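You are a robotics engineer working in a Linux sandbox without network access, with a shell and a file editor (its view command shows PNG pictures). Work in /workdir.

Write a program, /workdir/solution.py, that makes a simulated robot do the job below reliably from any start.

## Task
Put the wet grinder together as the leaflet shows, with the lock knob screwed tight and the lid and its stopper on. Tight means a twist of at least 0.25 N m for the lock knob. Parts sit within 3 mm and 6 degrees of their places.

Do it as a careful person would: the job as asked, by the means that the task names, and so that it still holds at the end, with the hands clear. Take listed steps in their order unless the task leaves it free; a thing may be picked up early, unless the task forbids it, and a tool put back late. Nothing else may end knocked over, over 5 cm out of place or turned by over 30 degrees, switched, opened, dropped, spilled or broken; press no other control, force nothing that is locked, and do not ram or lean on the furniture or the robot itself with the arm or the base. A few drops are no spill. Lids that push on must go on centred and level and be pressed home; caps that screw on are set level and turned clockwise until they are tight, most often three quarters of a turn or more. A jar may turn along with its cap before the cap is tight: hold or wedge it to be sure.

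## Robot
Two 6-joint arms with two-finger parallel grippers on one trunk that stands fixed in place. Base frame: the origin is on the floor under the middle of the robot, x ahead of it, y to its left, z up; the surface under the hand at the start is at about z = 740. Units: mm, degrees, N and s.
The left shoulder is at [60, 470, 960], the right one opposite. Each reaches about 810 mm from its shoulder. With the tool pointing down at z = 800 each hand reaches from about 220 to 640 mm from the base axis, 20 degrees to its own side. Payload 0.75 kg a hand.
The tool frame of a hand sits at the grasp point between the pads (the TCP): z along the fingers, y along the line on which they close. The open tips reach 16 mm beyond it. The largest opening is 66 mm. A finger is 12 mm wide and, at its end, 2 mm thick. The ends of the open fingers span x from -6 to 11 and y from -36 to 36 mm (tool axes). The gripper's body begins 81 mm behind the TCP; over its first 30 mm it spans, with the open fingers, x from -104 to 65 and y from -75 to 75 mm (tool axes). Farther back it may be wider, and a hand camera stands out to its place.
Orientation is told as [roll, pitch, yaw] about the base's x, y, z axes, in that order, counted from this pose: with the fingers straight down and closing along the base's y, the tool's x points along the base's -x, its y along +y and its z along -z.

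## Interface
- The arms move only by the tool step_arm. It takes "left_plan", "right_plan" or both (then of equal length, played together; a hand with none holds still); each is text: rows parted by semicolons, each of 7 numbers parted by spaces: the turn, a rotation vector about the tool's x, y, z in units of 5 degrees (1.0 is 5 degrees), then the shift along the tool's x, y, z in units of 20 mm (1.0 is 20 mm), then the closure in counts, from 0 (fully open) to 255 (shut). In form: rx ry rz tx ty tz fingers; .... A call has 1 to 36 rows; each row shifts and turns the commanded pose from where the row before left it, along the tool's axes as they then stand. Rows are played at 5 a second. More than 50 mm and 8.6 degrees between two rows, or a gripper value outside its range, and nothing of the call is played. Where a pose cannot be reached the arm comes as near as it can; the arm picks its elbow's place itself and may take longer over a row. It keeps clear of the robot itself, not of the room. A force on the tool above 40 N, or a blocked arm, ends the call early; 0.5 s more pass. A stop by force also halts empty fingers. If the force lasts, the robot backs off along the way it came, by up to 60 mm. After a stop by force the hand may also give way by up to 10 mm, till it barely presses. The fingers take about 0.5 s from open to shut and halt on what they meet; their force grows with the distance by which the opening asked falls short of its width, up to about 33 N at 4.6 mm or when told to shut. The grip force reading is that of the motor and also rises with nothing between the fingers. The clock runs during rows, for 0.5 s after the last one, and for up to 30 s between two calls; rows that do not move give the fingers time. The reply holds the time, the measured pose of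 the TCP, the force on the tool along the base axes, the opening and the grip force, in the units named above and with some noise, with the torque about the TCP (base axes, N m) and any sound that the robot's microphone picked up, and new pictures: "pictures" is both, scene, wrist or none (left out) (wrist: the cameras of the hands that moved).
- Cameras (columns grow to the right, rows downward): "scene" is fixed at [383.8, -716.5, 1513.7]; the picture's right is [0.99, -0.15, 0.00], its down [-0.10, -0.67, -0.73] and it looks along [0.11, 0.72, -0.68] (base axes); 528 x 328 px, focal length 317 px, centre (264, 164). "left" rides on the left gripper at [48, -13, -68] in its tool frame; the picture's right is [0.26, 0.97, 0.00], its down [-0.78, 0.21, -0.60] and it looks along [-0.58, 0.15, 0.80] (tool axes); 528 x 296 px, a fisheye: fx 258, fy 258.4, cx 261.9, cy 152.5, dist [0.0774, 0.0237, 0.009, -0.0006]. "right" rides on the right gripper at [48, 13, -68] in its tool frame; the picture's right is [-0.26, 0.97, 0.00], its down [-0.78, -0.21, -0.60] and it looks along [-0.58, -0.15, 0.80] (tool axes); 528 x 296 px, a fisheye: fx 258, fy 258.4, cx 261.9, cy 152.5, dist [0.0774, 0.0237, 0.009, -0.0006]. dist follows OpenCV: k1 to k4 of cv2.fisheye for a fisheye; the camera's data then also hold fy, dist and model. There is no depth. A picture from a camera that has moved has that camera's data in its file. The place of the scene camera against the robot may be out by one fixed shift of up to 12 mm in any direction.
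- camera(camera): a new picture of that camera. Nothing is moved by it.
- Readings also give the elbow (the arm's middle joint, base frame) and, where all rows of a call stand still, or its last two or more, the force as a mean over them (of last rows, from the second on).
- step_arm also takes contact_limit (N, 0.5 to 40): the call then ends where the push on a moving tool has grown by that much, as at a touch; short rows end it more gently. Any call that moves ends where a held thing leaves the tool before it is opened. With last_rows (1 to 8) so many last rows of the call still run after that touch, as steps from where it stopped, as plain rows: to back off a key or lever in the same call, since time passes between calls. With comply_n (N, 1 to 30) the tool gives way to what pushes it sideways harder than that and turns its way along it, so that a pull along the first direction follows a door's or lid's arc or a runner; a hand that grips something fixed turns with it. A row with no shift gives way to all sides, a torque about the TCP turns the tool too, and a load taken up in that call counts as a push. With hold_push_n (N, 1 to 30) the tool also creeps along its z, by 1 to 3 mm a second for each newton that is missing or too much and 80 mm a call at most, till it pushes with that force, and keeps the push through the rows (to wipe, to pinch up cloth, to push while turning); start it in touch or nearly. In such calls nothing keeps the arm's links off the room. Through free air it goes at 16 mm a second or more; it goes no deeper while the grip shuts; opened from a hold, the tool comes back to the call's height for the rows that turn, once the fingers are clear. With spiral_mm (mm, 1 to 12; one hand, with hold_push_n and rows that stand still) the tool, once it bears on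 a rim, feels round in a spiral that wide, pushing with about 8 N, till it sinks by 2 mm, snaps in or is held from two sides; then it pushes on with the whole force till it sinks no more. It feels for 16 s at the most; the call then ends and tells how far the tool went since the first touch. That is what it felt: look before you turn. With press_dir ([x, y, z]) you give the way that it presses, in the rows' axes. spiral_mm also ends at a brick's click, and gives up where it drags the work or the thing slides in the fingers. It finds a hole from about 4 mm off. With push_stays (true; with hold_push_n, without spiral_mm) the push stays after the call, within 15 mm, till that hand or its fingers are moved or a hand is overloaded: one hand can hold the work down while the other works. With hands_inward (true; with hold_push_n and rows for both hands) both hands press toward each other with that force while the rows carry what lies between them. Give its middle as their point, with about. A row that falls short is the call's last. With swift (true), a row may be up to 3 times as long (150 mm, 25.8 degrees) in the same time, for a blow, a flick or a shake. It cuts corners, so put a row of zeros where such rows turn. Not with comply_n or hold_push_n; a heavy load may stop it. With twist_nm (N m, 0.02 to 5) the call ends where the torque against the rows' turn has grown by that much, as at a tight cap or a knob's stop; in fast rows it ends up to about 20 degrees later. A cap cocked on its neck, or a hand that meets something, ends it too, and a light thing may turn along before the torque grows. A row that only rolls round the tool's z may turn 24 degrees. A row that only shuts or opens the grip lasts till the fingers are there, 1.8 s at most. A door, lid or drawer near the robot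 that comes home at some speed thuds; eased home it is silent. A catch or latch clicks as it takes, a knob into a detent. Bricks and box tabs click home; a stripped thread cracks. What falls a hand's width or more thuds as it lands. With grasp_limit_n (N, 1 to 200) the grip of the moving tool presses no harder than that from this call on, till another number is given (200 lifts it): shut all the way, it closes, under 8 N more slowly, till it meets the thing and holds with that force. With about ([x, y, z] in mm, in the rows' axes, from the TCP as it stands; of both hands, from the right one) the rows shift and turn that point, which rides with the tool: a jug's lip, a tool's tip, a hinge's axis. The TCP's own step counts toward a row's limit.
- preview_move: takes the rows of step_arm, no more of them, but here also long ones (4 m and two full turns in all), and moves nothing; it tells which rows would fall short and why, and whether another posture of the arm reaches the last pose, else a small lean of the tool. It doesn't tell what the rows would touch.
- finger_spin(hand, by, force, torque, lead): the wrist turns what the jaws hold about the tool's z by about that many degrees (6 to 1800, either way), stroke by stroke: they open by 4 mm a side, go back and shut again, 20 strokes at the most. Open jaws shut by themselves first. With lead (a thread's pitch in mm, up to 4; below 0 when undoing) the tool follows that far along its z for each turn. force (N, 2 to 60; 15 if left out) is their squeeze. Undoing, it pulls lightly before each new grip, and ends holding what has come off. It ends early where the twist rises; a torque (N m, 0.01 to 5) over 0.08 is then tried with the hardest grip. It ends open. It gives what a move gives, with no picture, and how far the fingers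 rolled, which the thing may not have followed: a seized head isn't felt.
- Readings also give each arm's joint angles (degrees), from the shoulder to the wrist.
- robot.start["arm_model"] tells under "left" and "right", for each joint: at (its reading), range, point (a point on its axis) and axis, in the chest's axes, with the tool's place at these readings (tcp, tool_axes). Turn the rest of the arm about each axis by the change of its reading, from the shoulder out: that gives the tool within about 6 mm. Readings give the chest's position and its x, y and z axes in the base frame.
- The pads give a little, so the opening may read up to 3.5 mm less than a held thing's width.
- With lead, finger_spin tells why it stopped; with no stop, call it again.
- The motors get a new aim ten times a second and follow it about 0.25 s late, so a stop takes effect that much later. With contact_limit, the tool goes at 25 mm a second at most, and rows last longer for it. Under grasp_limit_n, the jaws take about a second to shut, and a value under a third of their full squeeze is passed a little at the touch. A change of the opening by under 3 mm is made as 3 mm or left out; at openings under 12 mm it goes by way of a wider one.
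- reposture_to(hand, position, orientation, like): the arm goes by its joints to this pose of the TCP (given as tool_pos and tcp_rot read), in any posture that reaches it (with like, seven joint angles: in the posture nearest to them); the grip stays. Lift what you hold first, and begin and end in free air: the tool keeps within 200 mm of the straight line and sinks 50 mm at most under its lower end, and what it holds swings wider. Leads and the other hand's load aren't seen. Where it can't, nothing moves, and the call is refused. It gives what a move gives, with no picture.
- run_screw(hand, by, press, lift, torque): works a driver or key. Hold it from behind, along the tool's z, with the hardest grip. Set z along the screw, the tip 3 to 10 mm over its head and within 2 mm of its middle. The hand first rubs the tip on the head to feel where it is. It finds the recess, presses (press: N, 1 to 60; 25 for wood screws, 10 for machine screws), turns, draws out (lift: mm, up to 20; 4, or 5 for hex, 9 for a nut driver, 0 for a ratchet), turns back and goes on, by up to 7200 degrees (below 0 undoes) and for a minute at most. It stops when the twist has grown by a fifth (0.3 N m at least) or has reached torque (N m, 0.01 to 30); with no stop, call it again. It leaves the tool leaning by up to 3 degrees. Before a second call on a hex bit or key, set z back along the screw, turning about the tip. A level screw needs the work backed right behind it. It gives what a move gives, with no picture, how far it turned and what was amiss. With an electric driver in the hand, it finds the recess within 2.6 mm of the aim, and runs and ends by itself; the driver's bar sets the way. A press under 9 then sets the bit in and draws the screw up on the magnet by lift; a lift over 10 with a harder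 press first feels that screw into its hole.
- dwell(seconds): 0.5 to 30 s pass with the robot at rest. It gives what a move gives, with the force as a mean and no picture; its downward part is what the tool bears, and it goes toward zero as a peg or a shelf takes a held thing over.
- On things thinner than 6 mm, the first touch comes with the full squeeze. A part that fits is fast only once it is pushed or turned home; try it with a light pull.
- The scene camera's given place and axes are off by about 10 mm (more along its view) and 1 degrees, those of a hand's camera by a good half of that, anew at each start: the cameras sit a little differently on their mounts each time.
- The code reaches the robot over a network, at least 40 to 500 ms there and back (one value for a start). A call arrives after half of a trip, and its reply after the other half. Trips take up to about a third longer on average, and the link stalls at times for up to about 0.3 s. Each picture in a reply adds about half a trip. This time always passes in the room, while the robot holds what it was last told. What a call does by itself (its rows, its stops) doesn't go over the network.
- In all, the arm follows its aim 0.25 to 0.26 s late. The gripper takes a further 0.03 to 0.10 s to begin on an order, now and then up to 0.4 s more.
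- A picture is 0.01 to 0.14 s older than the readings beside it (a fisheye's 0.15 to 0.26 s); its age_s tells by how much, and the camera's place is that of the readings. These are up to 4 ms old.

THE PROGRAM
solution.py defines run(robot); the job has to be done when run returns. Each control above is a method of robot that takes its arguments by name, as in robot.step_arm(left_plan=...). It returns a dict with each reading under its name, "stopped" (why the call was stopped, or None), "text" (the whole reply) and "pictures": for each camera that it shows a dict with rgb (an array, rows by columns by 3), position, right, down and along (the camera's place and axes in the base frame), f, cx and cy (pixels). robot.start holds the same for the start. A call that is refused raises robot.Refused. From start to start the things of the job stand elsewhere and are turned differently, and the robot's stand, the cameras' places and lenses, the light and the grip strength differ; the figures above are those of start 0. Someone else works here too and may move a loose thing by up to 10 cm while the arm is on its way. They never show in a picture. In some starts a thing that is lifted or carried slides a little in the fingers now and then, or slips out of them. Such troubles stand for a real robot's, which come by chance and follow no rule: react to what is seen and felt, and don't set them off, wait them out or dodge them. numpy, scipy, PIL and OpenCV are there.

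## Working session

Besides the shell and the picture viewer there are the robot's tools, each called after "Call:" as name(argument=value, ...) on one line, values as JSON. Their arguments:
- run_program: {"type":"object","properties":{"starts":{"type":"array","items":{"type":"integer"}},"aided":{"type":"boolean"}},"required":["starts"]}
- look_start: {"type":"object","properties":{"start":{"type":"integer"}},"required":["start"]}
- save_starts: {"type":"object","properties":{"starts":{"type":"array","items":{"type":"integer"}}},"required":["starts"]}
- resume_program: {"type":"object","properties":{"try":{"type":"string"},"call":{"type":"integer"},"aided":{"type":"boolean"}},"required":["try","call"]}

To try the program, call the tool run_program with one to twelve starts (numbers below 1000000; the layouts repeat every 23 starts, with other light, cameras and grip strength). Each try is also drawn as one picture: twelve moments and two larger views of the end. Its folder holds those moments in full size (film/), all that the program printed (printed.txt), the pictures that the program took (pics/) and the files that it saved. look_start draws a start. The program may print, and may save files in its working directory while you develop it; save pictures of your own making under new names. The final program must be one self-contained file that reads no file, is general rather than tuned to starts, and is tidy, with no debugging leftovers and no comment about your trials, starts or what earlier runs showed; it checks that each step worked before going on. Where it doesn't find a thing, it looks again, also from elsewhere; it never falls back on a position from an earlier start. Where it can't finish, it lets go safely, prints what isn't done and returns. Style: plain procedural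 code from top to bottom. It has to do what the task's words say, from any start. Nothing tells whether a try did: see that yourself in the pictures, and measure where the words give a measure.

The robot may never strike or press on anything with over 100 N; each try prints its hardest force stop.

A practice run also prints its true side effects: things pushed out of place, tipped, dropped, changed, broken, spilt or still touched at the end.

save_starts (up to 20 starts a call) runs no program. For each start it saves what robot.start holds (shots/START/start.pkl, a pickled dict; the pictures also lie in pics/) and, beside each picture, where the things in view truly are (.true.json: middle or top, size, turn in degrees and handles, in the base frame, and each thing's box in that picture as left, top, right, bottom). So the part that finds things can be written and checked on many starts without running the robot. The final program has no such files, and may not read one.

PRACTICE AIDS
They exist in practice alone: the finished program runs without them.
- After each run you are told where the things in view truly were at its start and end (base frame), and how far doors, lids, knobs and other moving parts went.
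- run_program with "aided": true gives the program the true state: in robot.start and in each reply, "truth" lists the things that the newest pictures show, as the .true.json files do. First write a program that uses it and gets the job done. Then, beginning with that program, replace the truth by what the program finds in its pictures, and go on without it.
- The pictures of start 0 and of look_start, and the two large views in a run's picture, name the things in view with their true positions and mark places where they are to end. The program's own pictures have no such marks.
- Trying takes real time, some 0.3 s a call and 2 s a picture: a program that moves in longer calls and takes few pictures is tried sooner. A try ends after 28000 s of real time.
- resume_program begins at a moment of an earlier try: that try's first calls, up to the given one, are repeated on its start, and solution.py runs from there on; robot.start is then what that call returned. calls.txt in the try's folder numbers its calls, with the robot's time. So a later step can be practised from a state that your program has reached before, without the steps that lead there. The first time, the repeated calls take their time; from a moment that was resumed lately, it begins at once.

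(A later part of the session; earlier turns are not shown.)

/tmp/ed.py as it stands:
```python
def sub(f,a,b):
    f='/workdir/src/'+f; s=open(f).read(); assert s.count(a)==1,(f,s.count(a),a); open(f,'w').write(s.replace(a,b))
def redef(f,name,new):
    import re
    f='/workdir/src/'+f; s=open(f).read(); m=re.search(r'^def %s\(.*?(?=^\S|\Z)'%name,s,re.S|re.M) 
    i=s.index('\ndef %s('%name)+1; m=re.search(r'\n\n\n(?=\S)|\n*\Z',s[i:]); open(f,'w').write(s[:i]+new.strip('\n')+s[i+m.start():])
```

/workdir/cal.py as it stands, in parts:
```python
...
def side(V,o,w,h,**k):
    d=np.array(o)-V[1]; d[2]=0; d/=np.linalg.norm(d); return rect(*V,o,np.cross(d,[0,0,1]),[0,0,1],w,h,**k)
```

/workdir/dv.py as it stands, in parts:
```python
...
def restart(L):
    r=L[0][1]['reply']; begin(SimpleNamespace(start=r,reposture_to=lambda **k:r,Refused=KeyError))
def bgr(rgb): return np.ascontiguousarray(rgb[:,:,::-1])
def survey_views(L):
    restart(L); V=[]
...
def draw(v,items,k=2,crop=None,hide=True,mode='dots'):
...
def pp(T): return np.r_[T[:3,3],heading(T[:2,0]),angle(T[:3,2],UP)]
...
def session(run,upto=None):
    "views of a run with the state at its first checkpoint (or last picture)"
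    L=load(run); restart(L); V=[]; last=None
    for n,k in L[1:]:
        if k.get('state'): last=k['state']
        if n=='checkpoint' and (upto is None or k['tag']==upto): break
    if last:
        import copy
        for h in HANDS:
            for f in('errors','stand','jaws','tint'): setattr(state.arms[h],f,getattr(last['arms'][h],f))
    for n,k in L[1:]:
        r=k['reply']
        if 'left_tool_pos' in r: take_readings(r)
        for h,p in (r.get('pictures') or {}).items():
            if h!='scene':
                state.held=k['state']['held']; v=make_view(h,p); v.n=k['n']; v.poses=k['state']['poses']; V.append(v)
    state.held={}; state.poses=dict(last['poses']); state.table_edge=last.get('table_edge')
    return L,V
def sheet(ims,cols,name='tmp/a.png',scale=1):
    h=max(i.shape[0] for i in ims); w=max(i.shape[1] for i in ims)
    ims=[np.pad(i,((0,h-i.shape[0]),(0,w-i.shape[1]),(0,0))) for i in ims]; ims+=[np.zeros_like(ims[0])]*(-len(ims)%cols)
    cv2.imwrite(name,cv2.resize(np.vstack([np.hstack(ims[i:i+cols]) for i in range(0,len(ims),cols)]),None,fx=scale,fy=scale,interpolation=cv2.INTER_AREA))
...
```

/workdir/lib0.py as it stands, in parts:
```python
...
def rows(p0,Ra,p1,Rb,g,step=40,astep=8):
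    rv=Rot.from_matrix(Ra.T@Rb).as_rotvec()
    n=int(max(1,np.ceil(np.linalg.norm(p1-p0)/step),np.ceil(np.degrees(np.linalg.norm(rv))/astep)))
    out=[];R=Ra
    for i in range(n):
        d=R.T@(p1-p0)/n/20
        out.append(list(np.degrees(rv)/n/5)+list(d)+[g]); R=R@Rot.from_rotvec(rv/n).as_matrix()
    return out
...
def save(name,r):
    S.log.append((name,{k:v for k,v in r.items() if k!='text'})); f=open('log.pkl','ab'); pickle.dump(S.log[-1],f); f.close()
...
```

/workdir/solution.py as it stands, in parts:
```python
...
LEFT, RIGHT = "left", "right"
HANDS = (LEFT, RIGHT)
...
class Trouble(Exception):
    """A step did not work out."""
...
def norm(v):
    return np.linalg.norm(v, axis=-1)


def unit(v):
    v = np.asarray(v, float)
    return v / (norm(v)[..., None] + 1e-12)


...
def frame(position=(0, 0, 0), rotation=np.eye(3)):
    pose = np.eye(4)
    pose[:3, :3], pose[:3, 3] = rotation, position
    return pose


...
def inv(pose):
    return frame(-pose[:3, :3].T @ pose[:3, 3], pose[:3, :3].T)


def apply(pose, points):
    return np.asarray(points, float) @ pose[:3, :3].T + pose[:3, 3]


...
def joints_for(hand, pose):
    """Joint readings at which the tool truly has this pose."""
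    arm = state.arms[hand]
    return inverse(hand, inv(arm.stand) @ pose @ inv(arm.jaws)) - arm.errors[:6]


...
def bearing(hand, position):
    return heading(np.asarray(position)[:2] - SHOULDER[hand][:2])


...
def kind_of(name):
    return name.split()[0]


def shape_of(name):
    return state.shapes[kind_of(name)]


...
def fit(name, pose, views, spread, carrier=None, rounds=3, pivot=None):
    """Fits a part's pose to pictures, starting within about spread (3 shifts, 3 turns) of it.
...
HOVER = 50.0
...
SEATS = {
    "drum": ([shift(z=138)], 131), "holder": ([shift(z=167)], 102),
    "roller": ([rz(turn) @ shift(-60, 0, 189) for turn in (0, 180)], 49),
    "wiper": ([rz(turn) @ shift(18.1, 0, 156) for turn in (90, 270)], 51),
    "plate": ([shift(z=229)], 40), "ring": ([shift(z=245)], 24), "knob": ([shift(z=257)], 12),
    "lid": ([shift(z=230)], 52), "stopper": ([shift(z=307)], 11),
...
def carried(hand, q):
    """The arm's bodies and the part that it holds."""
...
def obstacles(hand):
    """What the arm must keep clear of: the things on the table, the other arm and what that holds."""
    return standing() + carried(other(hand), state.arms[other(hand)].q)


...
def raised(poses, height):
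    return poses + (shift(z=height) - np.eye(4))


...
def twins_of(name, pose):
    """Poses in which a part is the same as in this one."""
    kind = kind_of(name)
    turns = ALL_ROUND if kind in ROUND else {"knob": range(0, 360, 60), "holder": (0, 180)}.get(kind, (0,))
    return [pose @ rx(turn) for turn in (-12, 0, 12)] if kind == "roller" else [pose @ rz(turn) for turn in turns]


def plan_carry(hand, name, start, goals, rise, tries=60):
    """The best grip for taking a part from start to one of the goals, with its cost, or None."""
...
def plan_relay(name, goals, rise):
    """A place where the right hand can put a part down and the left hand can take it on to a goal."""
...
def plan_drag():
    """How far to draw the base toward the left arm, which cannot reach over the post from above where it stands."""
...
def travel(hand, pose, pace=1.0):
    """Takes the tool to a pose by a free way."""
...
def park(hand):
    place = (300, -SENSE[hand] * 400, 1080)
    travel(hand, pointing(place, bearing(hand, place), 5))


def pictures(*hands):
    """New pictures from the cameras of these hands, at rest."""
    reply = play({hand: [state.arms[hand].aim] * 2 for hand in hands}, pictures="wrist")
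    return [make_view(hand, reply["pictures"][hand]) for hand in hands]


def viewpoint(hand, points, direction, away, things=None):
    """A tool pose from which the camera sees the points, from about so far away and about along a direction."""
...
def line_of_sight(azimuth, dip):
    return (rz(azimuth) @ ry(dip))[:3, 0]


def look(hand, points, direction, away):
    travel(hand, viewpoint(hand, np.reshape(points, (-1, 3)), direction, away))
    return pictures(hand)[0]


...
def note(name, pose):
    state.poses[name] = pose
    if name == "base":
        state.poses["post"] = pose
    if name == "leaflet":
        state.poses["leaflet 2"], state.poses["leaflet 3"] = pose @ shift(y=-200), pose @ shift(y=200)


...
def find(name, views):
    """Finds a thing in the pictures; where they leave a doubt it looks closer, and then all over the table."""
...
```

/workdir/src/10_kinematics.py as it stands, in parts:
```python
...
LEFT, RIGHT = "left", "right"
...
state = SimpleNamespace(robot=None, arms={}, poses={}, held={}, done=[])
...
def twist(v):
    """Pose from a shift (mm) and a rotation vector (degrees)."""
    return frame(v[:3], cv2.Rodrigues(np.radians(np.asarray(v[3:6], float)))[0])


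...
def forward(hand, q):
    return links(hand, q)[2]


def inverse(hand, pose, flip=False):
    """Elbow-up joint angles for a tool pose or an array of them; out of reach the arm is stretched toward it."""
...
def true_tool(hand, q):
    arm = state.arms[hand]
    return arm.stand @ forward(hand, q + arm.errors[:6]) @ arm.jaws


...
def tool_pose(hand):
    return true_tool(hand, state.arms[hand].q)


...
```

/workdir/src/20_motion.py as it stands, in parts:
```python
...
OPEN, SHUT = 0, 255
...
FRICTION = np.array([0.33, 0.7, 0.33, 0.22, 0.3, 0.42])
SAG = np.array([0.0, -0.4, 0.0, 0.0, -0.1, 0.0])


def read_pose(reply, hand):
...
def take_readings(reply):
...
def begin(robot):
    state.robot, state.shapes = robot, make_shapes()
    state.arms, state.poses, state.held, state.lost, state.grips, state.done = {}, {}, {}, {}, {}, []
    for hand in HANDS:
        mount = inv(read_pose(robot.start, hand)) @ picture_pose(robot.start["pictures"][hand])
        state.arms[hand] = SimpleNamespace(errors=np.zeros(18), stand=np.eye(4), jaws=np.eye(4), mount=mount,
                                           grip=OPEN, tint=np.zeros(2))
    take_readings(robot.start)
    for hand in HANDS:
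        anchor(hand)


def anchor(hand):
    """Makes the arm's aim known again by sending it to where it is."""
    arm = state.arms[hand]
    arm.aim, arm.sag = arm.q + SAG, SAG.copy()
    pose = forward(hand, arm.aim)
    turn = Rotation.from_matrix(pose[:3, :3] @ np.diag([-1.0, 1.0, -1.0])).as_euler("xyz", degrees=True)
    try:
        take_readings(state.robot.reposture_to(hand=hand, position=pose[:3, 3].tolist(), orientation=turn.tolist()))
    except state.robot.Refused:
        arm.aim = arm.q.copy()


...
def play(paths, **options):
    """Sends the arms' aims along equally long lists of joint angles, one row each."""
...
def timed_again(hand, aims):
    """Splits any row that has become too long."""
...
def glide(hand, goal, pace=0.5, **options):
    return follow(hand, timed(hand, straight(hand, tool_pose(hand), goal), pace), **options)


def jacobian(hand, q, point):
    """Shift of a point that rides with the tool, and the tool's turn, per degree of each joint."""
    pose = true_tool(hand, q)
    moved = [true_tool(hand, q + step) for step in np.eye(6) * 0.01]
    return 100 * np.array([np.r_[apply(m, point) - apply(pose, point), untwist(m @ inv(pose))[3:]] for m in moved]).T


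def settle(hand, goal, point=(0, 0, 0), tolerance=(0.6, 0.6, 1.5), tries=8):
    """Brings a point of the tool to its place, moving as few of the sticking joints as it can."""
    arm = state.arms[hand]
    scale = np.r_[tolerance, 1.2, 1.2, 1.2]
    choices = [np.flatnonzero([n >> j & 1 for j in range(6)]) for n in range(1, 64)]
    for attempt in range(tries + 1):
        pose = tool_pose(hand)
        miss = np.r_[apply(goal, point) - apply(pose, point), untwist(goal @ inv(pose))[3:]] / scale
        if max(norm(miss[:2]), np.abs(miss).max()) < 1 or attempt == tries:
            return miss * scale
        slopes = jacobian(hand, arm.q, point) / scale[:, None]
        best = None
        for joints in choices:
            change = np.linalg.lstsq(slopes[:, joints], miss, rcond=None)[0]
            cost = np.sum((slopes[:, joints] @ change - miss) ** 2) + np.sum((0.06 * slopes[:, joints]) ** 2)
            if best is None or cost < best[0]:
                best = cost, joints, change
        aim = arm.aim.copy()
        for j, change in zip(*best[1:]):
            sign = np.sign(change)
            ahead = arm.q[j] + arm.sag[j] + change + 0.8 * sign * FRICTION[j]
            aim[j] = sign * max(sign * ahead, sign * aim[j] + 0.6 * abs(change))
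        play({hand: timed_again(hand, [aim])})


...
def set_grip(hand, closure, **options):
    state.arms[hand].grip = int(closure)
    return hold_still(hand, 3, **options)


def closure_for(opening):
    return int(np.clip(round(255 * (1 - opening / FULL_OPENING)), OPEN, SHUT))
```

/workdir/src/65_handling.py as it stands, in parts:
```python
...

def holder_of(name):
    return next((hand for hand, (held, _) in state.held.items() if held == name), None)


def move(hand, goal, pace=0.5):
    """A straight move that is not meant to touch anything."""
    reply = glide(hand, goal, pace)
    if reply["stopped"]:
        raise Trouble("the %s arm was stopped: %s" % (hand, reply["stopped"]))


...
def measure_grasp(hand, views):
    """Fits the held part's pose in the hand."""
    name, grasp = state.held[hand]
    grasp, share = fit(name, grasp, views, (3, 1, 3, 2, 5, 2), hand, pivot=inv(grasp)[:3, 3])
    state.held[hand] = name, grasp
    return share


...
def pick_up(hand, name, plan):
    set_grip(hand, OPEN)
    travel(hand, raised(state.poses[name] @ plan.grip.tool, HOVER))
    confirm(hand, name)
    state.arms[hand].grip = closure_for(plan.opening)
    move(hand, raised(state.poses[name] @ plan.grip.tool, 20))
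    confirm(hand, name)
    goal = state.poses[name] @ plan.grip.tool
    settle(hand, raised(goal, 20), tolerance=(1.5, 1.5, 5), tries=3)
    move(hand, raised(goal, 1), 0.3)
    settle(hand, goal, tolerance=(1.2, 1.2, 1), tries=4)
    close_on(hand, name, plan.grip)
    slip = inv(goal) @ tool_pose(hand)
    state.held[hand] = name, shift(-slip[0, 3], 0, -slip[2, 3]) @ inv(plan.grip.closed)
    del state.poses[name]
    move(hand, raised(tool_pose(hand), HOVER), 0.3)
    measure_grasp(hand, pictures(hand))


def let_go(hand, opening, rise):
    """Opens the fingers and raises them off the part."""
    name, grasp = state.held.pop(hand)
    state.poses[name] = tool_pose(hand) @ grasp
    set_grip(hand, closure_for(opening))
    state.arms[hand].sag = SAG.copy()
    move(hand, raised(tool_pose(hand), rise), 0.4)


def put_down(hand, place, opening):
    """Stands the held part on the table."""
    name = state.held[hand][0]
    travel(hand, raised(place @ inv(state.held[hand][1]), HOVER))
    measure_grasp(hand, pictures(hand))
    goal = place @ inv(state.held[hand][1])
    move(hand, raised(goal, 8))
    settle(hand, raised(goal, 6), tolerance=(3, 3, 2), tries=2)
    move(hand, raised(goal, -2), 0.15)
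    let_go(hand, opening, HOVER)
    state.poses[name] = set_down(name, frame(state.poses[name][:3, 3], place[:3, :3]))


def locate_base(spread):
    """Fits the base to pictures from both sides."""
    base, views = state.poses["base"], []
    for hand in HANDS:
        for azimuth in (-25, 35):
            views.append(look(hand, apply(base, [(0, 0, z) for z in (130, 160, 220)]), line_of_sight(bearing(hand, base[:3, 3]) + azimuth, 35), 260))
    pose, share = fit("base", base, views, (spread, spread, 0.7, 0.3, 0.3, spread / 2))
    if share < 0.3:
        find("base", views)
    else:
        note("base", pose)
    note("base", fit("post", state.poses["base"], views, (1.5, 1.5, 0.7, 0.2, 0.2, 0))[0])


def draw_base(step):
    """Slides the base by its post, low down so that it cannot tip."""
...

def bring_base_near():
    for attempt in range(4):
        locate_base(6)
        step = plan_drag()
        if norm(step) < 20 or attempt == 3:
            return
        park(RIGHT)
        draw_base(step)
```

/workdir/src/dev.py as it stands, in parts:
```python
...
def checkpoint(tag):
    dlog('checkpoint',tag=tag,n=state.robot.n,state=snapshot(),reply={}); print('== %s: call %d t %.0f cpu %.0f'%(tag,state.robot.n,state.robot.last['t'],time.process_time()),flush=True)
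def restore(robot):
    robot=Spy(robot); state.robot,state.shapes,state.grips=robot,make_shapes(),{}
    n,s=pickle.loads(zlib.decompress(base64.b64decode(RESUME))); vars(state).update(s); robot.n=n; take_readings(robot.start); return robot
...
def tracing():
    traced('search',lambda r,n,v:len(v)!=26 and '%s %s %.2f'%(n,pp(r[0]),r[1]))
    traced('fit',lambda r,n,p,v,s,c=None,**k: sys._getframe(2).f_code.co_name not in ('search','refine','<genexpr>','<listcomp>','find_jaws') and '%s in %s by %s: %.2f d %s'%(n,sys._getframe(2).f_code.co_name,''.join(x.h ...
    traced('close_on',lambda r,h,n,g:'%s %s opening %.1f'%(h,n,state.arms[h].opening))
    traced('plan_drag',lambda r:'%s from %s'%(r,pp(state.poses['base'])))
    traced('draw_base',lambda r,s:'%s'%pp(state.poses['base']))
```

```bash
cd /workdir && cat > /tmp/t1.py <<'E'
exec(open('/workdir/dv.py').read())
ims=[]
for s in (0,18):
    L,V=session('013_start%d'%s,'drum over')
    v=V[-3:]; state.held=v[0].held
    for w in v:
        T=true_tool(LEFT,w.hands[LEFT][0]); D=T@w.held[LEFT][1]; print(w.hand,pp(T),pp(D),w.hands[LEFT][1])
        state.poses=w.poses
        ims.append(draw(w,[('drum',D),('post',w.poses['post'])],k=1))
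    r=[k for n,k in L if n=='step_arm'][-1]; print(r['reply']['left_ft_force'],r['aims'][LEFT]-state.arms[LEFT].q)
sheet(ims,3,scale=.9)
E
OMP_NUM_THREADS=1 python3 /tmp/t1.py
```

```text
left [ 377.04  426.43  851.49 -161.07  171.95] [373.08 426.58 787.51  -0.85   2.42] 24.5
right [ 435.5   144.5  1076.32  136.64  170.11] [ 433.01  147.82 1009.57  -63.32    2.39] 24.5
left [ 435.17  144.15 1076.21  136.71  170.1 ] [ 432.68  147.46 1009.47  -63.25    2.39] 24.5
[-9.4, 8.5, -19.2] [ 0.21 -1.73 -2.38 -0.25 -0.17 -0.19]
left [ 373.22  399.26  851.82 -160.08  171.48] [368.63 399.82 787.22   0.24   2.52] 24.6
right [ 416.4   110.28 1080.54  143.1   173.64] [ 413.87  113.59 1009.15  -56.81    2.44] 24.6
left [ 417.    110.47 1080.47  143.04  173.57] [ 414.53  113.67 1009.07  -56.87    2.36] 24.6
[-11.3, 9.8, -20.3] [-0.15 -1.77 -2.19  0.14 -0.19 -0.6 ]
```

View /workdir/tmp/a.png

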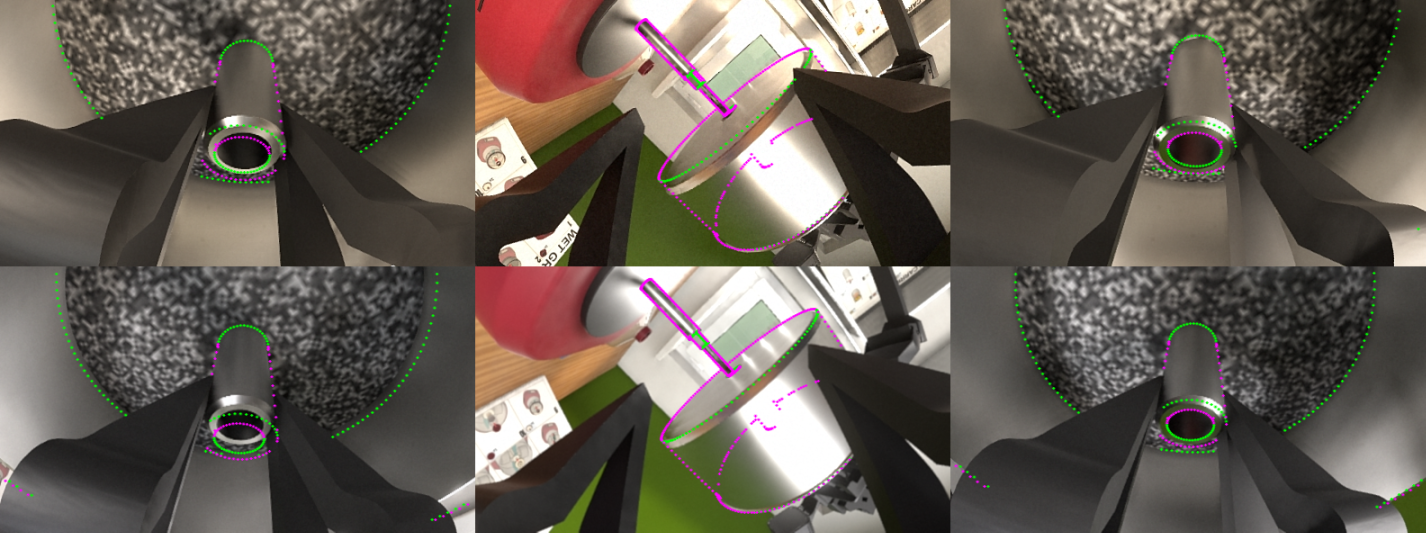

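```bash
cd /workdir && cat > /tmp/t1.py <<'E'
exec(open('/workdir/dv.py').read())
for s in (0,16,18):
    L,V=session('013_start%d'%s,'drum over'); prev=None; rows=[]
    for n,k in L:
        if n=='step_arm':
            take_readings(k['reply']); a=state.arms[LEFT]
            if 'left_plan' in k['args'] and prev is not None and np.abs(a.q-prev).max()>.02: rows.append('%d z %.1f lag %s dq %s dz/dq %s F %s op %.1f'%(k['n'],tool_pose(LEFT)[2,3],k['aims'][LEFT]-a.q,(a.q-prev).round(1),jacobian(LEFT,a.q,(0,0,0))[2,1:5].round(1),a.force,a.opening))
            prev=a.q.copy()
    print('\n'.join(rows[-9 if s==0 else -4:])); print()
E
OMP_NUM_THREADS=1 python3 /tmp/t1.py
```

```text
75 z 831.4 lag [-0.21 -0.35 -0.11  0.17 -0.55 -0.54] dq [ 0.   0.1  0.1  0.1  0.  -0.9] dz/dq [-5.7 -4.  -0.2 -0.4] F [-0.6 -0.3  3.2] op 49.9
76 z 833.4 lag [-0.21 -1.09 -0.47  0.19  0.12 -0.36] dq [ 0.  -0.5  0.4  0.1 -1.  -0.3] dz/dq [-5.8 -4.1 -0.2 -0.5] F [ 5.7 -1.6 -4.1] op 49.9
77 z 812.3 lag [ 0.04 -0.32 -0.27  0.34 -0.17 -0.6 ] dq [ 0.2  3.5  0.7 -2.2 -3.5  2.9] dz/dq [-5.7 -3.8 -0.2 -0.5] F [-0.7  1.2  3.5] op 49.9
78 z 812.1 lag [ 0.06 -0.31 -0.36  0.56 -0.01 -0.71] dq [-0.  -0.   0.1  0.2 -0.4 -0.8] dz/dq [-5.8 -3.8 -0.2 -0.5] F [0.4 0.3 3. ] op 49.9
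79 z 811.9 lag [-0.02 -0.39 -0.26 -0.06 -0.07  0.34] dq [ 0.1  0.1 -0.1  0.6  0.1 -1.1] dz/dq [-5.8 -3.8 -0.2 -0.5] F [-2.5  2.1  2.6] op 25.1
81 z 851.2 lag [-0.11 -2.66 -2.    0.22  0.04 -0.75] dq [-0.  -6.7 -1.6  2.4 10.7 -2.9] dz/dq [-5.6 -4.2 -0.2 -0.3] F [  1.3  -0.7 -21.4] op 24.5
82 z 851.6 lag [-0.15 -2.61 -1.97  0.32  0.05 -0.86] dq [ 0.  -0.  -0.  -0.1 -0.   0.1] dz/dq [-5.6 -4.2 -0.2 -0.3] F [  1.4   0.4 -21.5] op 24.5
83 z 1076.0 lag [ 0.22 -1.66 -2.53 -0.23 -0.19 -0.28] dq [ 30.2  18.6 -73.    7.1  50.6 -37.5] dz/dq [-8.7 -5.7 -0.  -0.6] F [-12.6  11.2 -21.6] op 24.5
85 z 1076.3 lag [ 0.21 -1.73 -2.38 -0.25 -0.17 -0.19] dq [-0.   0.  -0.1  0.   0.  -0.1] dz/dq [-8.7 -5.7 -0.  -0.6] F [ -9.4   8.5 -19.2] op 24.5

84 z 852.1 lag [ 0.15 -2.28 -2.17 -0.02  0.14  0.66] dq [ 0.1 -7.1 -1.2 -3.1 10.4  3.5] dz/dq [-5.2 -3.9  0.4 -0.1] F [  0.3   0.6 -21.7] op 24.7
85 z 852.5 lag [ 0.16 -2.27 -2.08 -0.01  0.04  0.65] dq [-0.  -0.  -0.1 -0.   0.1  0. ] dz/dq [-5.3 -4.   0.4 -0.1] F [  1.2   0.1 -21.9] op 24.7
86 z 1076.4 lag [-0.16 -1.41 -2.72  0.03  0.27  0.02] dq [ 46.9  26.3 -85.6  -9.3  56.7  54. ] dz/dq [-8.8 -5.3  0.1 -0.3] F [-12.4  16.6 -21.8] op 24.7
88 z 1076.3 lag [-0.15 -1.65 -2.32  0.05  0.01 -0.05] dq [-0.   0.1 -0.1 -0.   0.1 -0. ] dz/dq [-8.8 -5.3  0.1 -0.3] F [-10.   12.2 -19.6] op 24.7

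79 z 851.3 lag [-0.06 -2.45 -2.17  0.4   0.13 -0.96] dq [ 0.1 -6.6 -1.3  2.1 10.3 -2.4] dz/dq [-5.6 -4.1 -0.3 -0.3] F [  0.9  -0.4 -22.1] op 24.6
80 z 851.8 lag [-0.   -2.4  -2.12  0.26  0.09 -0.79] dq [-0.1 -0.1 -0.1  0.1  0.  -0.2] dz/dq [-5.6 -4.1 -0.3 -0.3] F [  1.    0.4 -21.9] op 24.6
81 z 1080.4 lag [-0.11 -1.75 -2.26 -0.07 -0.24 -0.6 ] dq [ 29.1  25.  -85.1   7.8  59.3 -34.7] dz/dq [-8.8 -5.4 -0.1 -0.3] F [-13.9  13.9 -23.5] op 24.6
83 z 1080.5 lag [-0.15 -1.77 -2.19  0.14 -0.19 -0.6 ] dq [-0.   0.  -0.1  0.   0.   0. ] dz/dq [-8.8 -5.4 -0.1 -0.4] F [-11.3   9.8 -20.3] op 24.6
```

```bash
cd /workdir && python3 - <<'E'
exec(open('/tmp/ed.py').read())
sub('20_motion.py','SAG = np.array([0.0, -0.4, 0.0, 0.0, -0.1, 0.0])\n','SAG = np.array([0.0, -0.4, 0.0, 0.0, -0.1, 0.0])\nCOMPLIANCE = np.array([0.076, 0.0143, 0.0215, 0.33, 0.089, 0.33])\n')
sub('20_motion.py','grip=OPEN, tint=np.zeros(2))','grip=OPEN, tint=np.zeros(2), load=0.0, droop=np.zeros(6))')
sub('20_motion.py','arm.aim, arm.sag = arm.q + SAG, SAG.copy()','arm.droop, arm.sag = droop(hand, arm.q), SAG.copy()\n    arm.aim = arm.q + arm.sag + arm.droop')
redef('20_motion.py','follow','''
def droop(hand, q):
    """How far the load pulls each joint away from its aim."""
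    load = state.arms[hand].load
    return load * COMPLIANCE * jacobian(hand, q, (0, 0, 15))[2] if load else np.zeros(6)


def follow(hand, path, learn=0.5, **options):
    """Takes the arm along joint angles, aiming ahead of them by what the load and the joints' friction hold back."""
    arm = state.arms[hand]
    lead, aims = arm.aim - arm.q - arm.sag - arm.droop, []
    for before, q in zip([arm.q] + list(path), path):
        arm.droop = droop(hand, q)
        friction = FRICTION + 0.2 * np.abs(arm.droop)
        lead = np.clip(np.clip(lead, -friction, friction) + 5 * (q - before), -friction, friction)
        aims.append(q + arm.sag + arm.droop + lead)
    moved = np.abs(path[-1] - arm.q) > 0.4
    reply = play({hand: timed_again(hand, aims)}, **options)
    if not reply["stopped"]:
        arm.sag += learn * np.clip(arm.aim - arm.q - lead - arm.sag - arm.droop, -1, 1) * moved
    return reply
''')
sub('20_motion.py','ahead = arm.q[j] + arm.sag[j] + change + 0.8 * sign * FRICTION[j]','ahead = arm.q[j] + arm.sag[j] + arm.droop[j] + change + 0.8 * sign * (FRICTION[j] + 0.2 * abs(arm.droop[j]))')
sub('65_handling.py','''    del state.poses[name]
    move(hand, raised(tool_pose(hand), HOVER), 0.3)''','''    state.arms[hand].load = WEIGHTS.get(kind_of(name), 0.0)
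    del state.poses[name]
    move(hand, raised(tool_pose(hand), HOVER), 0.3)''')
sub('65_handling.py','def holder_of','WEIGHTS = {"drum": 14.0, "roller": 4.7, "lid": 2.0}\n\n\ndef holder_of')
redef('65_handling.py','let_go','''
def let_go(hand, opening, rise):
    """Takes the part's weight off the arm, opens the fingers and raises them off the part."""
    arm, (name, grasp) = state.arms[hand], state.held.pop(hand)
    state.poses[name] = tool_pose(hand) @ grasp
    arm.load, arm.droop = 0.0, np.zeros(6)
    play({hand: timed_again(hand, np.linspace(arm.aim, arm.q + arm.sag, 4)[1:])})
    set_grip(hand, closure_for(opening))
    move(hand, raised(tool_pose(hand), rise), 0.4)
''')
sub('65_handling.py','''    move(hand, raised(goal, -2), 0.15)
''','''    glide(hand, raised(goal, -2), 0.15, learn=0)
''')
redef('65_handling.py','locate_base','''
def locate_base():
    """Fits the base to pictures from both sides."""
    base, views = state.poses["base"], []
    for hand in HANDS:
        for azimuth in (-25, 35):
            sight = line_of_sight(bearing(hand, base[:3, 3]) + azimuth, 35)
            views.append(look(hand, apply(base, [(0, 0, z) for z in (140, 180, 220)]) - 20 * sight, sight, 240))
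    pose, share = fit("base", base, views, (5, 5, 0.7, 0.3, 0.3, 9))
    if share < 0.5:
        find("base", views)
    else:
        note("base", pose)
    pose = fit("base", state.poses["base"], views, (2, 2, 0.7, 0.3, 0.3, 2))[0]
    note("base", fit("post", pose, views, (1.5, 1.5, 0.7, 0.2, 0.2, 0))[0])
''')
redef('65_handling.py','bring_base_near','''
def bring_base_near():
    """Draws the base into the left arm's reach; it may turn as it slides, so this goes by short pulls."""
    for attempt in range(6):
        locate_base()
        step = plan_drag()
        if norm(step) < 20 or attempt == 5:
            return
        park(RIGHT)
        draw_base(step / np.ceil(norm(step) / 100))
''')
E
cat > src/70_fitting_parts.py <<'E'
# ---------------------------------------------------------------- putting parts in place

STAGES = {  # what a part is lined up with; heights over its seat at which it is lined up and to which it then goes
    "drum": ("post", ((143, 105), (97, 60), (60, -3))), "holder": ("post", ((112, 68), (63, 25), (21, -3))),
    "roller": ("holder", ((58, 20),)), "wiper": ("holder", ((59, 20),)),
    "plate": ("post", ((47, 4),)), "ring": ("post", ((31, 4),)), "knob": ("post", ((18, 5),)),
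    "lid": ("drum", ((62, 22), (16, -3))), "stopper": ("lid", ((18, -3),)),
}


def across(view, point):
    """Projection onto the plane square to the line of sight."""
    sight = unit(point - view.pose[:3, 3])
    return np.eye(3) - np.outer(sight, sight)


def misplacement(name, target, views):
    """How far the held part truly is from where the arm's angles put it, measured against its target."""
    part, shifts = tool_pose(LEFT) @ state.held[LEFT][1], (2.5, 2.5, 2.5, 0, 0, 0)
    weights, total = 0.02 * np.eye(3), np.zeros(3)
    for view in views:
        seen, share = fit(name, part, [view], shifts)
        goal, goal_share = fit(target, state.poses[target], [view], shifts)
        if share > 0.2:
            weight = across(view, part[:3, 3]) * (1 if goal_share > 0.25 else 0.1)
            weights += weight
            total += weight @ ((seen - part) - (goal - state.poses[target]) * (goal_share > 0.25))[:3, 3]
    return np.linalg.solve(weights, total)


def watch(name, goal):
    """Brings the right camera to where it sees the held part and its target from the side."""
    target, stages = STAGES[kind_of(name)]
    skin = apply(state.poses[target], shape_of(target).skin)
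    part = apply(raised(goal, stages[0][0]), shape_of(name).skin)
    middle = np.r_[goal[:2, 3], part[:, 2].min()]
    points = np.concatenate([cloud[np.argsort(norm(cloud - middle))[:40:2]] for cloud in (skin, part)])
    things = obstacles(RIGHT) + carried(LEFT, joints_for(LEFT, raised(goal, stages[-1][1]) @ inv(state.held[LEFT][1])))
    dip = 35 if target == "holder" else 8
    travel(RIGHT, viewpoint(RIGHT, points, line_of_sight(bearing(RIGHT, middle), dip), 130 + 0.6 * shape_of(name).radius, things))


def lower_into_place(name, goal):
    """Lines the held part up by both cameras and lowers it, stage by stage; where it catches it starts over."""
    target, stages = STAGES[kind_of(name)]
    error = np.zeros(3)

    def tool_at(height):
        return frame(-error) @ raised(goal, height) @ inv(state.held[LEFT][1])

    travel(LEFT, tool_at(stages[0][0] + 15))
    watch(name, goal)
    for above, below in stages:
        for attempt in range(5):
            move(LEFT, tool_at(above + 2), 0.3)
            views = pictures(LEFT, RIGHT)
            measure_grasp(LEFT, views)
            error = misplacement(name, target, views)
            miss = settle(LEFT, tool_at(above), inv(inv(state.held[LEFT][1]))[:3, 3], (0.4, 0.4, 2))
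            glide(LEFT, tool_at(below), 0.15, learn=0)
            short = tool_pose(LEFT)[2, 3] - tool_at(max(below, 0))[2, 3]
            print("   stage", above, "error", error, "miss", miss, "short %.1f" % short, "off", (tool_pose(LEFT) - tool_at(below))[:3, 3], state.arms[LEFT].force)
            if short < 3:
                break
        else:
            raise Trouble("the %s does not go into its place" % name)


def seat_poses(name):
    """The poses in which a part sits on the base."""
    seats = SEATS[kind_of(name)][0]
    return twins_of(name, state.poses["base"] @ seats[name.endswith("2")])


def mount(name):
    kind = kind_of(name)
    stages = STAGES[kind][1]
    low = max(stages[-1][1], 0)
    goals, rise = [raised(goal, low) for goal in seat_poses(name)], stages[0][0] + 15 - low
    plan = plan_carry(LEFT, name, state.poses[name], goals, rise)
    if plan is None:
        relay = plan_relay(name, goals, rise)
        if relay is None:
            raise Trouble("no way to fetch the %s" % name)
        park(LEFT)
        pick_up(RIGHT, name, relay)
        put_down(RIGHT, relay.goal, relay.release)
        park(RIGHT)
        checkpoint(name + " relayed")
        plan = plan_carry(LEFT, name, state.poses[name], goals, rise)
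    park(RIGHT)
    pick_up(LEFT, name, plan)
    checkpoint(name + " held")
    goal = raised(plan.goal, -low)
    lower_into_place(name, goal)
    let_go(LEFT, plan.release, HOVER)
    state.poses[name] = goal
    pictures(LEFT, RIGHT)
    checkpoint(name + " on")


E
cat > mk.py <<'E'
"mk.py [run tag]: build solution.py with dev hooks; with a run and a checkpoint tag, embed that state for resume_program"
import sys,glob,pickle,zlib,base64,ast
src=''.join(open(f).read() for f in sorted(glob.glob('/workdir/src/[0-9]*.py')))+open('/workdir/src/dev.py').read()
if len(sys.argv)>2:
    f=open(glob.glob('/workdir/runs/%s/log.pkl'%sys.argv[1])[0],'rb'); ck=None
    while True:
        try: n,k=pickle.load(f)
        except Exception: break
        if n=='checkpoint' and k['tag']==sys.argv[2]: ck=k
    st=ck['state']
    import numpy as np
    for a in st['arms'].values():
        for key,v in (('load',0.0),('droop',np.zeros(6))):
            if not hasattr(a,key): setattr(a,key,v)
    src+='RESUME=%r\n'%base64.b64encode(zlib.compress(pickle.dumps((ck['n'],st)))).decode(); print('call',ck['n'])
src+=open('/tmp/main.py').read(); ast.parse(src); open('/workdir/solution.py','w').write(src)
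E
cat > /tmp/main.py <<'E'
def run(robot):
    restore(robot); tracing()
    locate_base()
    checkpoint('base')
    for name in ('drum','holder','roller 1','roller 2'):
        mount(name)
E
python3 mk.py 013_start0 base; sed -n 64,70p runs/013_start0/calls.txt | cut -c1-150
```

```text
call 67
64 147.4 s step_arm
65 148.4 s step_arm
66 152.7 s step_arm
67 153.7 s step_arm
68 158.3 s step_arm
69 159.6 s step_arm
70 162.2 s step_arm
```

Call:
resume_program(try="013_start0", call=67)

```text
start 0: the program crashed; ended at 220 s after 36 calls; force stops 10, the hardest at 40 N; side effects: grinder drum is still touched; picture: runs/014_start0/film.png
truly, at the start (base frame, mm): grinder base middle [500.0, 86.0, 875.0], turned -76.0 degrees; grinder drum middle [390.0, 421.0, 795.0], turned 86.0 degrees; roller holder middle [680.0, -166.0, 771.0], turned 92.0 degrees; stone roller middle [419.0, -137.0, 782.0], turned -90.0 degrees; batter wiper middle [390.0, -368.0, 785.0], turned -90.0 degrees; stone roller middle [419.0, -242.0, 782.0], turned -90.0 degrees; batter wiper middle [450.0, -368.0, 785.0], turned -90.0 degrees; pressure plate middle [576.0, -198.0, 756.0], turned 180.0 degrees; buffer ring middle [736.0, -302.0, 746.0], turned -155.0 degrees; grinder lid middle [645.0, 496.0, 792.0], turned 73.0 degrees; lid stopper middle [508.0, -305.0, 763.0], turned 90.0 degrees; lock knob middle [643.0, -360.0, 752.0], turned 77.0 degrees; draining board middle [490.0, -260.0, 751.0], turned -90.0 degrees
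truly, at the end (base frame, mm): grinder base middle [437.0, 142.0, 875.0], turned -94.0 degrees; grinder drum middle [440.0, 142.0, 926.0], turned 39.0 degrees; roller holder middle [680.0, -166.0, 771.0], turned 92.0 degrees; stone roller middle [419.0, -137.0, 782.0], turned -90.0 degrees; batter wiper middle [390.0, -368.0, 785.0], turned -90.0 degrees; stone roller middle [419.0, -242.0, 782.0], turned -90.0 degrees; batter wiper middle [450.0, -368.0, 785.0], turned -90.0 degrees; pressure plate middle [576.0, -198.0, 756.0], turned 180.0 degrees; buffer ring middle [736.0, -302.0, 746.0], turned -155.0 degrees; grinder lid middle [645.0, 496.0, 792.0], turned 73.0 degrees; lid stopper middle [508.0, -305.0, 763.0], turned 90.0 degrees; lock knob middle [643.0, -360.0, 752.0], turned 77.0 degrees; draining board middle [510.0, 414.0, 744.0], turned -94.0 degrees; draining board middle [490.0, -260.0, 751.0], turned -90.0 degrees
); the commanded pose is now the measured one
   [96] stopped: stopped in row 3 (left hand): the force on the tool passed its limit at 40 N (the readings are from after the stop); the commanded pose is now the measured one
   [97] stopped: stopped in row 3 (left hand): the force on the tool passed its limit at 40 N (the readings are from after the stop); the commanded pose is now the measured one
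   [98] stopped: stopped in row 3 (left hand): the force on the tool passed its limit at 40 N (the readings are from after the stop); the commanded pose is now the measured one
   [99] stopped: stopped in row 4 (left hand): the force on the tool passed its limit at 40 N (the readings are from after the stop); the commanded pose is now the measured one
   [100] stopped: stopped in row 3 (left hand): the force on the tool passed its limit at 40 N (the readings are from after the stop); the commanded pose is now the measured one
   [101] stopped: stopped in row 3 (left hand): the force on the tool passed its limit at 40 N (the readings are from after the stop); the commanded pose is now the measured one
   [102] stopped: stopped in row 6 (left hand): the force on the tool passed its limit at 40 N (the readings are from after the stop); the commanded pose is now the measured one
   stage 143 error [ 0.53 -0.11 -0.14] miss [  9.47  -7.2  126.56  -9.18 -11.88   0.09] short -98.5 off [  4.41  -4.17 -98.54] [  0.7   0.5 -11. ]
   [103] stopped: stopped in row 5 (left hand): the force on the tool passed its limit at 40 N (the readings are from after the stop); the commanded pose is now the measured one
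Traceback (most recent call last):
  File "solution.py", line 1781, in run
    mount(name)
    ~~~~~^^^^^^
  File "solution.py", line 1731, in mount
    lower_into_place(name, goal)
    ~~~~~~~~~~~~~~~~^^^^^^^^^^^^
  File "solution.py", line 1691, in lower_into_place
    move(LEFT, tool_at(above + 2), 0.3)
    ~~~~^^^^^^^^^^^^^^^^^^^^^^^^^^^^^^^
  File "solution.py", line 1508, in move
    raise Trouble("the %s arm was stopped: %s" % (hand, reply["stopped"]))
<run_path>.Trouble: the left arm was stopped: stopped in row 5 (left hand): the force on the tool passed its limit at 40 N (the readings are from after the stop); the commanded pose is now the measured one
```

```bash
cd /workdir && cut -c1-220 runs/014_start0/printed.txt | head -30; cat > /tmp/lg.py <<'E'
exec(open('/workdir/dv.py').read())
run,h,a,b=sys.argv[1],sys.argv[2],int(sys.argv[3]),int(sys.argv[4])
L,V=session(run,'none'); prev=None
for n,k in L:
    if 'left_tool_pos' in k['reply']:
        take_readings(k['reply']); A=state.arms[h]
        if a<=k.get('n',0)<=b and (h+'_plan' in k['args'] or k['args'].get('hand')==h): print(k['n'],'%.0fs'%k['reply']['t'],n if n!='step_arm' else 'rows %d'%(k['args'][h+'_plan'].count(';')+1),tool_pose(h)[:3,3].round(1),'lag',(k['aims'][h]-A.q).round(1),'F',A.force,'op %.1f'%A.opening,'STOP' if k['reply']['stopped'] else '')
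E
OMP_NUM_THREADS=1 python3 /tmp/lg.py 014_start0 left 84 97
```

```text
   [75] fit base in locate_base by llrr: 0.63 d [ -0.3   0.2  -0.1  -0.    0.  -10.2]
   [75] fit base in locate_base by llrr: 0.64 d [-0. -0. -0. -0.  0.  0.]
   [75] fit post in locate_base by llrr: 0.59 d [ 0.3 -0.4  0.1 -0.  -0.   0. ]
== base: call 75 t 176 cpu 1
   [79] fit drum in confirm by l: 0.60 d [ 0.   0.1 -0.   0.1  0.2 -0. ]
   [81] fit drum in confirm by l: 0.51 d [ 0.1  0.2  0.  -0.1 -0.   0. ]
   [87] close_on left drum opening 25.1
   [89] fit drum in measure_grasp by l: 0.45 d [ 0.7  0.5  4.2  0.8  3.4 -0.2]
== drum held: call 89 t 197 cpu 2
   [93] fit drum in measure_grasp by lr: 0.40 d [ 2.5 -0.2 -0.1 -0.3  7.5  0.5]
   [93] fit drum in misplacement by l: 0.50 d [-0.6  0.2  0.   0.   0.  -0. ]
   [93] fit post in misplacement by l: 0.00 d [0. 0. 0. 0. 0. 0.]
   [93] fit drum in misplacement by r: 0.37 d [ 0.2 -0.9 -0.1  0.   0.  -0. ]
   [93] fit post in misplacement by r: 0.75 d [-0.1 -0.1 -0.2  0.   0.   0. ]
   [94] stopped: stopped in row 1 (left hand): the force on the tool passed its limit at 40 N (the readings are from after the stop); the commanded pose is now the measured one
   [95] stopped: stopped in row 2 (left hand): the force on the tool passed its limit at 40 N (the readings are from after the stop); the commanded pose is now the measured one
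   [96] stopped: stopped in row 3 (left hand): the force on the tool passed its limit at 40 N (the readings are from after the stop); the commanded pose is now the measured one
   [97] stopped: stopped in row 3 (left hand): the force on the tool passed its limit at 40 N (the readings are from after the stop); the commanded pose is now the measured one
   [98] stopped: stopped in row 3 (left hand): the force on the tool passed its limit at 40 N (the readings are from after the stop); the commanded pose is now the measured one
   [99] stopped: stopped in row 4 (left hand): the force on the tool passed its limit at 40 N (the readings are from after the stop); the commanded pose is now the measured one
   [100] stopped: stopped in row 3 (left hand): the force on the tool passed its limit at 40 N (the readings are from after the stop); the commanded pose is now the measured one
   [101] stopped: stopped in row 3 (left hand): the force on the tool passed its limit at 40 N (the readings are from after the stop); the commanded pose is now the measured one
   [102] stopped: stopped in row 6 (left hand): the force on the tool passed its limit at 40 N (the readings are from after the stop); the commanded pose is now the measured one
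   stage 143 error [ 0.53 -0.11 -0.14] miss [  9.47  -7.2  126.56  -9.18 -11.88   0.09] short -98.5 off [  4.41  -4.17 -98.54] [  0.7   0.5 -11. ]
   [103] stopped: stopped in row 5 (left hand): the force on the tool passed its limit at 40 N (the readings are from after the stop); the commanded pose is now the measured one
Traceback (most recent call last):
  File "/tmp/lg.py", line 3, in <module>
    L,V=session(run,'none'); prev=None
        ~~~~~~~^^^^^^^^^^^^
  File "<string>", line 87, in session
  File "<string>", line 14, in restart
  File "/workdir/tmp/_all.py", line 216, in begin
    mount = inv(read_pose(robot.start, hand)) @ picture_pose(robot.start["pictures"][hand])
                                                             ~~~~~~~~~~~~~~~~~~~~~~~^^^^^^
KeyError: 'left'
```

```bash
cd /workdir && python3 - <<'E'
s=open('dv.py').read()
s=s.replace("    r=L[0][1]['reply']; begin(","    r=L[0][1]['reply']\n    if len(r.get('pictures') or {})<3: r=load('013_start0')[0][1]['reply']\n    begin(")
s=s.replace("('errors','stand','jaws','tint')","('errors','stand','jaws','tint','mount')")
open('dv.py','w').write(s)
E
OMP_NUM_THREADS=1 python3 /tmp/lg.py 014_start0 left 84 97; cat > /tmp/t1.py <<'E'
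exec(open('/workdir/dv.py').read())
L,V=session('014_start0','none'); ims=[]
for w in V[-3:]:
    T=true_tool(LEFT,w.hands[LEFT][0]); D=T@w.held[LEFT][1]; print(w.hand,pp(T),pp(D),w.hands[LEFT][1])
    state.poses=w.poses
    ims.append(draw(w,[('drum',D),('post',w.poses['post'])],k=1))
sheet(ims,3,scale=.9)
E
OMP_NUM_THREADS=1 python3 /tmp/t1.py
```

```text
84 190s rows 1 [388.6 424.6 832.1] lag [-0.5 -1.3 -0.4  0.2  0.1 -0.3] F [ 4.5 -2.8 -3.7] op 49.9 
85 191s rows 3 [388.4 424.7 812.1] lag [-0.3 -0.  -0.5 -0.1  0.3  0.3] F [ 1.6 -1.3  3.4] op 49.9 
86 193s rows 3 [387.9 424.8 811.9] lag [-0.3 -0.1 -0.5 -0.3  0.1  0.4] F [-0.5 -0.5  4.5] op 25.1 
87 194s rows 4 [387.9 424.9 811.9] lag [-0.3 -0.1 -0.5 -0.3  0.1  0.5] F [ 0.2 -1.1  4.1] op 25.1 
88 196s rows 6 [391.7 425.9 865.3] lag [-0.4 -2.6 -2.1  0.1 -0.2 -0.5] F [  1.5  -1.  -22. ] op 24.5 
89 197s rows 2 [391.9 425.9 865.7] lag [-0.3 -2.6 -2.1  0.1 -0.3 -0.5] F [  1.2  -0.6 -22.5] op 24.5 
90 201s rows 18 [ 433.2  137.6 1103.5] lag [-0.4 -1.4 -2.9  0.1 -0.1 -0.5] F [-12.1  12.4 -23.4] op 24.5 
92 206s rows 3 [ 441.3  140.6 1081.1] lag [-0.5 -4.6 -1.6 -0.  -0.3 -0. ] F [ 20.8 -19.6  -6. ] op 24.5 
93 207s rows 2 [ 441.3  140.6 1080.9] lag [-0.5 -4.6 -1.7 -0.  -0.3 -0.1] F [ 20.9 -18.9  -5.8] op 24.5 
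94 208s rows 1 [ 441.2  140.7 1045. ] lag [ -0.4 -12.3   4.3  -0.2  -7.8   0.9] F [-10.6   9.2 -19. ] op 24.5 STOP
95 210s rows 2 [ 442.3  139.5 1022.3] lag [  0.  -13.2   1.3  -0.1  -5.    0.6] F [ -5.6   5.7 -15.2] op 24.5 STOP
96 211s rows 3 [ 443.6  138.5 1009.7] lag [  0.  -14.3   0.9  -0.   -3.6  -0.1] F [  0.1   0.6 -11.3] op 24.8 STOP
97 212s rows 3 [442.4 139.3 996.1] lag [ -0.  -15.4   0.3  -0.   -2.9   0.3] F [ -0.4  -0.1 -11.5] op 24.5 STOP
left [ 392.64  426.24  865.71 -160.5   169.06] [391.5  426.13 801.62  -0.46   0.97] 24.5
right [ 441.31  140.57 1080.92  146.91  166.97] [ 440.65  142.06 1012.51  -52.85    0.38] 24.5
left [ 441.02  140.59 1080.64  146.91  166.93] [ 440.4   142.06 1012.24  -52.85    0.35] 24.5
```

View /workdir/tmp/a.png

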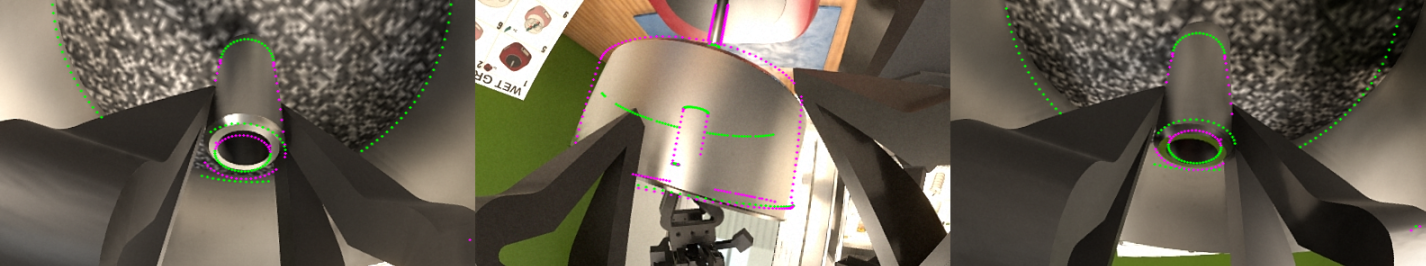

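```bash
cd /workdir && cat > /tmp/t1.py <<'E'
exec(open('/workdir/dv.py').read())
D=[]
for d in sorted(glob.glob('runs/01[234]_*')):
    run=d.split('/')[1]; L=load(run); restart(L); prev={}; aim={}; ld=0
    for n,k in L[1:]:
        if k['reply'].get('stopped') or (run[:3]=='014' and k.get('n',0)>90): break
        if 'left_tool_pos' not in k['reply']: continue
        take_readings(k['reply'])
        for h in HANDS:
            A=state.arms[h]
            if n=='step_arm' and h in prev and h+'_plan' in k['args']:
                rows=np.array([r.split() for r in k['args'][h+'_plan'].split(';')],float)
                P=forward(h,k['aims'][h]); 
                for r in rows[::-1][:3]: P=P@inv(twist(np.r_[r[3:6]*20,r[:3]*5]))
                last=k['aims'][h]-inverse(h,P)
                if A.opening>30 or 24<A.opening<25:
                    D.append(np.r_[int(run[:3])*100+int(run.split('start')[1]),h==LEFT,A.opening<30,A.q,k['aims'][h]-A.q,last,A.q-prev[h],jacobian(h,A.q,(0,0,0))[2]])
            prev[h]=A.q.copy()
D=np.array(D); np.save('tmp/fr.npy',D); q,lag,last,dq,J=[D[:,3+6*i:9+6*i] for i in range(5)]
for j in range(6):
    ok=(np.abs(last[:,j])>.8)&(np.abs(dq[:,j])>1)&(np.sign(last[:,j])==np.sign(dq[:,j]))&(D[:,2]==0); s=np.sign(last[ok,j]); g=J[ok,j]
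    A=np.c_[np.ones(ok.sum()),g,s,s*np.abs(g)] if j in(1,2,3,4) else np.c_[np.ones(ok.sum()),s]
    c=np.linalg.lstsq(A,lag[ok,j],rcond=None)[0]; r=lag[ok,j]-A@c
    keys=D[ok,0]*2+D[ok,1]; per=np.array([np.linalg.lstsq(np.c_[np.ones((keys==k).sum()),s[keys==k]],r[keys==k],rcond=None)[0] for k in set(keys) if (keys==k).sum()>8])
    print(j,ok.sum(),c.round(3),'res %.2f'%r.std(),'per arm offs/fric sd',per.std(0))
for x in D[D[:,2]==1]:
    if np.abs(x[21:27]).max()>.3: print(int(x[0]),x[9:15][1:3],np.sign(x[15:21][1:3]),x[27:33][1:3])
E
OMP_NUM_THREADS=1 python3 /tmp/t1.py
```

```text
0 433 [0.01 0.31] res 0.15 per arm offs/fric sd [0.06 0.05]
1 424 [0.16 0.14 0.   0.08] res 0.18 per arm offs/fric sd [0.08 0.04]
2 491 [-0.73 -0.    0.6  -0.01] res 0.30 per arm offs/fric sd [0.1  0.06]
3 442 [ 0.02  0.17  0.17 -0.08] res 0.21 per arm offs/fric sd [0.05 0.04]
4 460 [ 0.08  0.09  0.17 -0.02] res 0.22 per arm offs/fric sd [0.08 0.06]
5 557 [0.01 0.39] res 0.27 per arm offs/fric sd [0.07 0.09]
1300 [-2.66 -2.  ] [-1. -1.] [-5.66 -4.28]
1300 [-1.66 -2.53] [ 1. -1.] [-8.78 -5.83]
1316 [-2.28 -2.17] [-1. -1.] [-5.25 -3.95]
1316 [-1.41 -2.72] [ 1. -1.] [-8.81 -5.35]
1318 [-2.45 -2.17] [-1. -1.] [-5.65 -4.21]
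1318 [-1.75 -2.26] [ 1. -1.] [-8.91 -5.43]
1400 [-2.63 -2.14] [-1. -1.] [-5.92 -4.64]
1400 [-1.42 -2.88] [ 1. -1.] [-8.84 -5.95]
```

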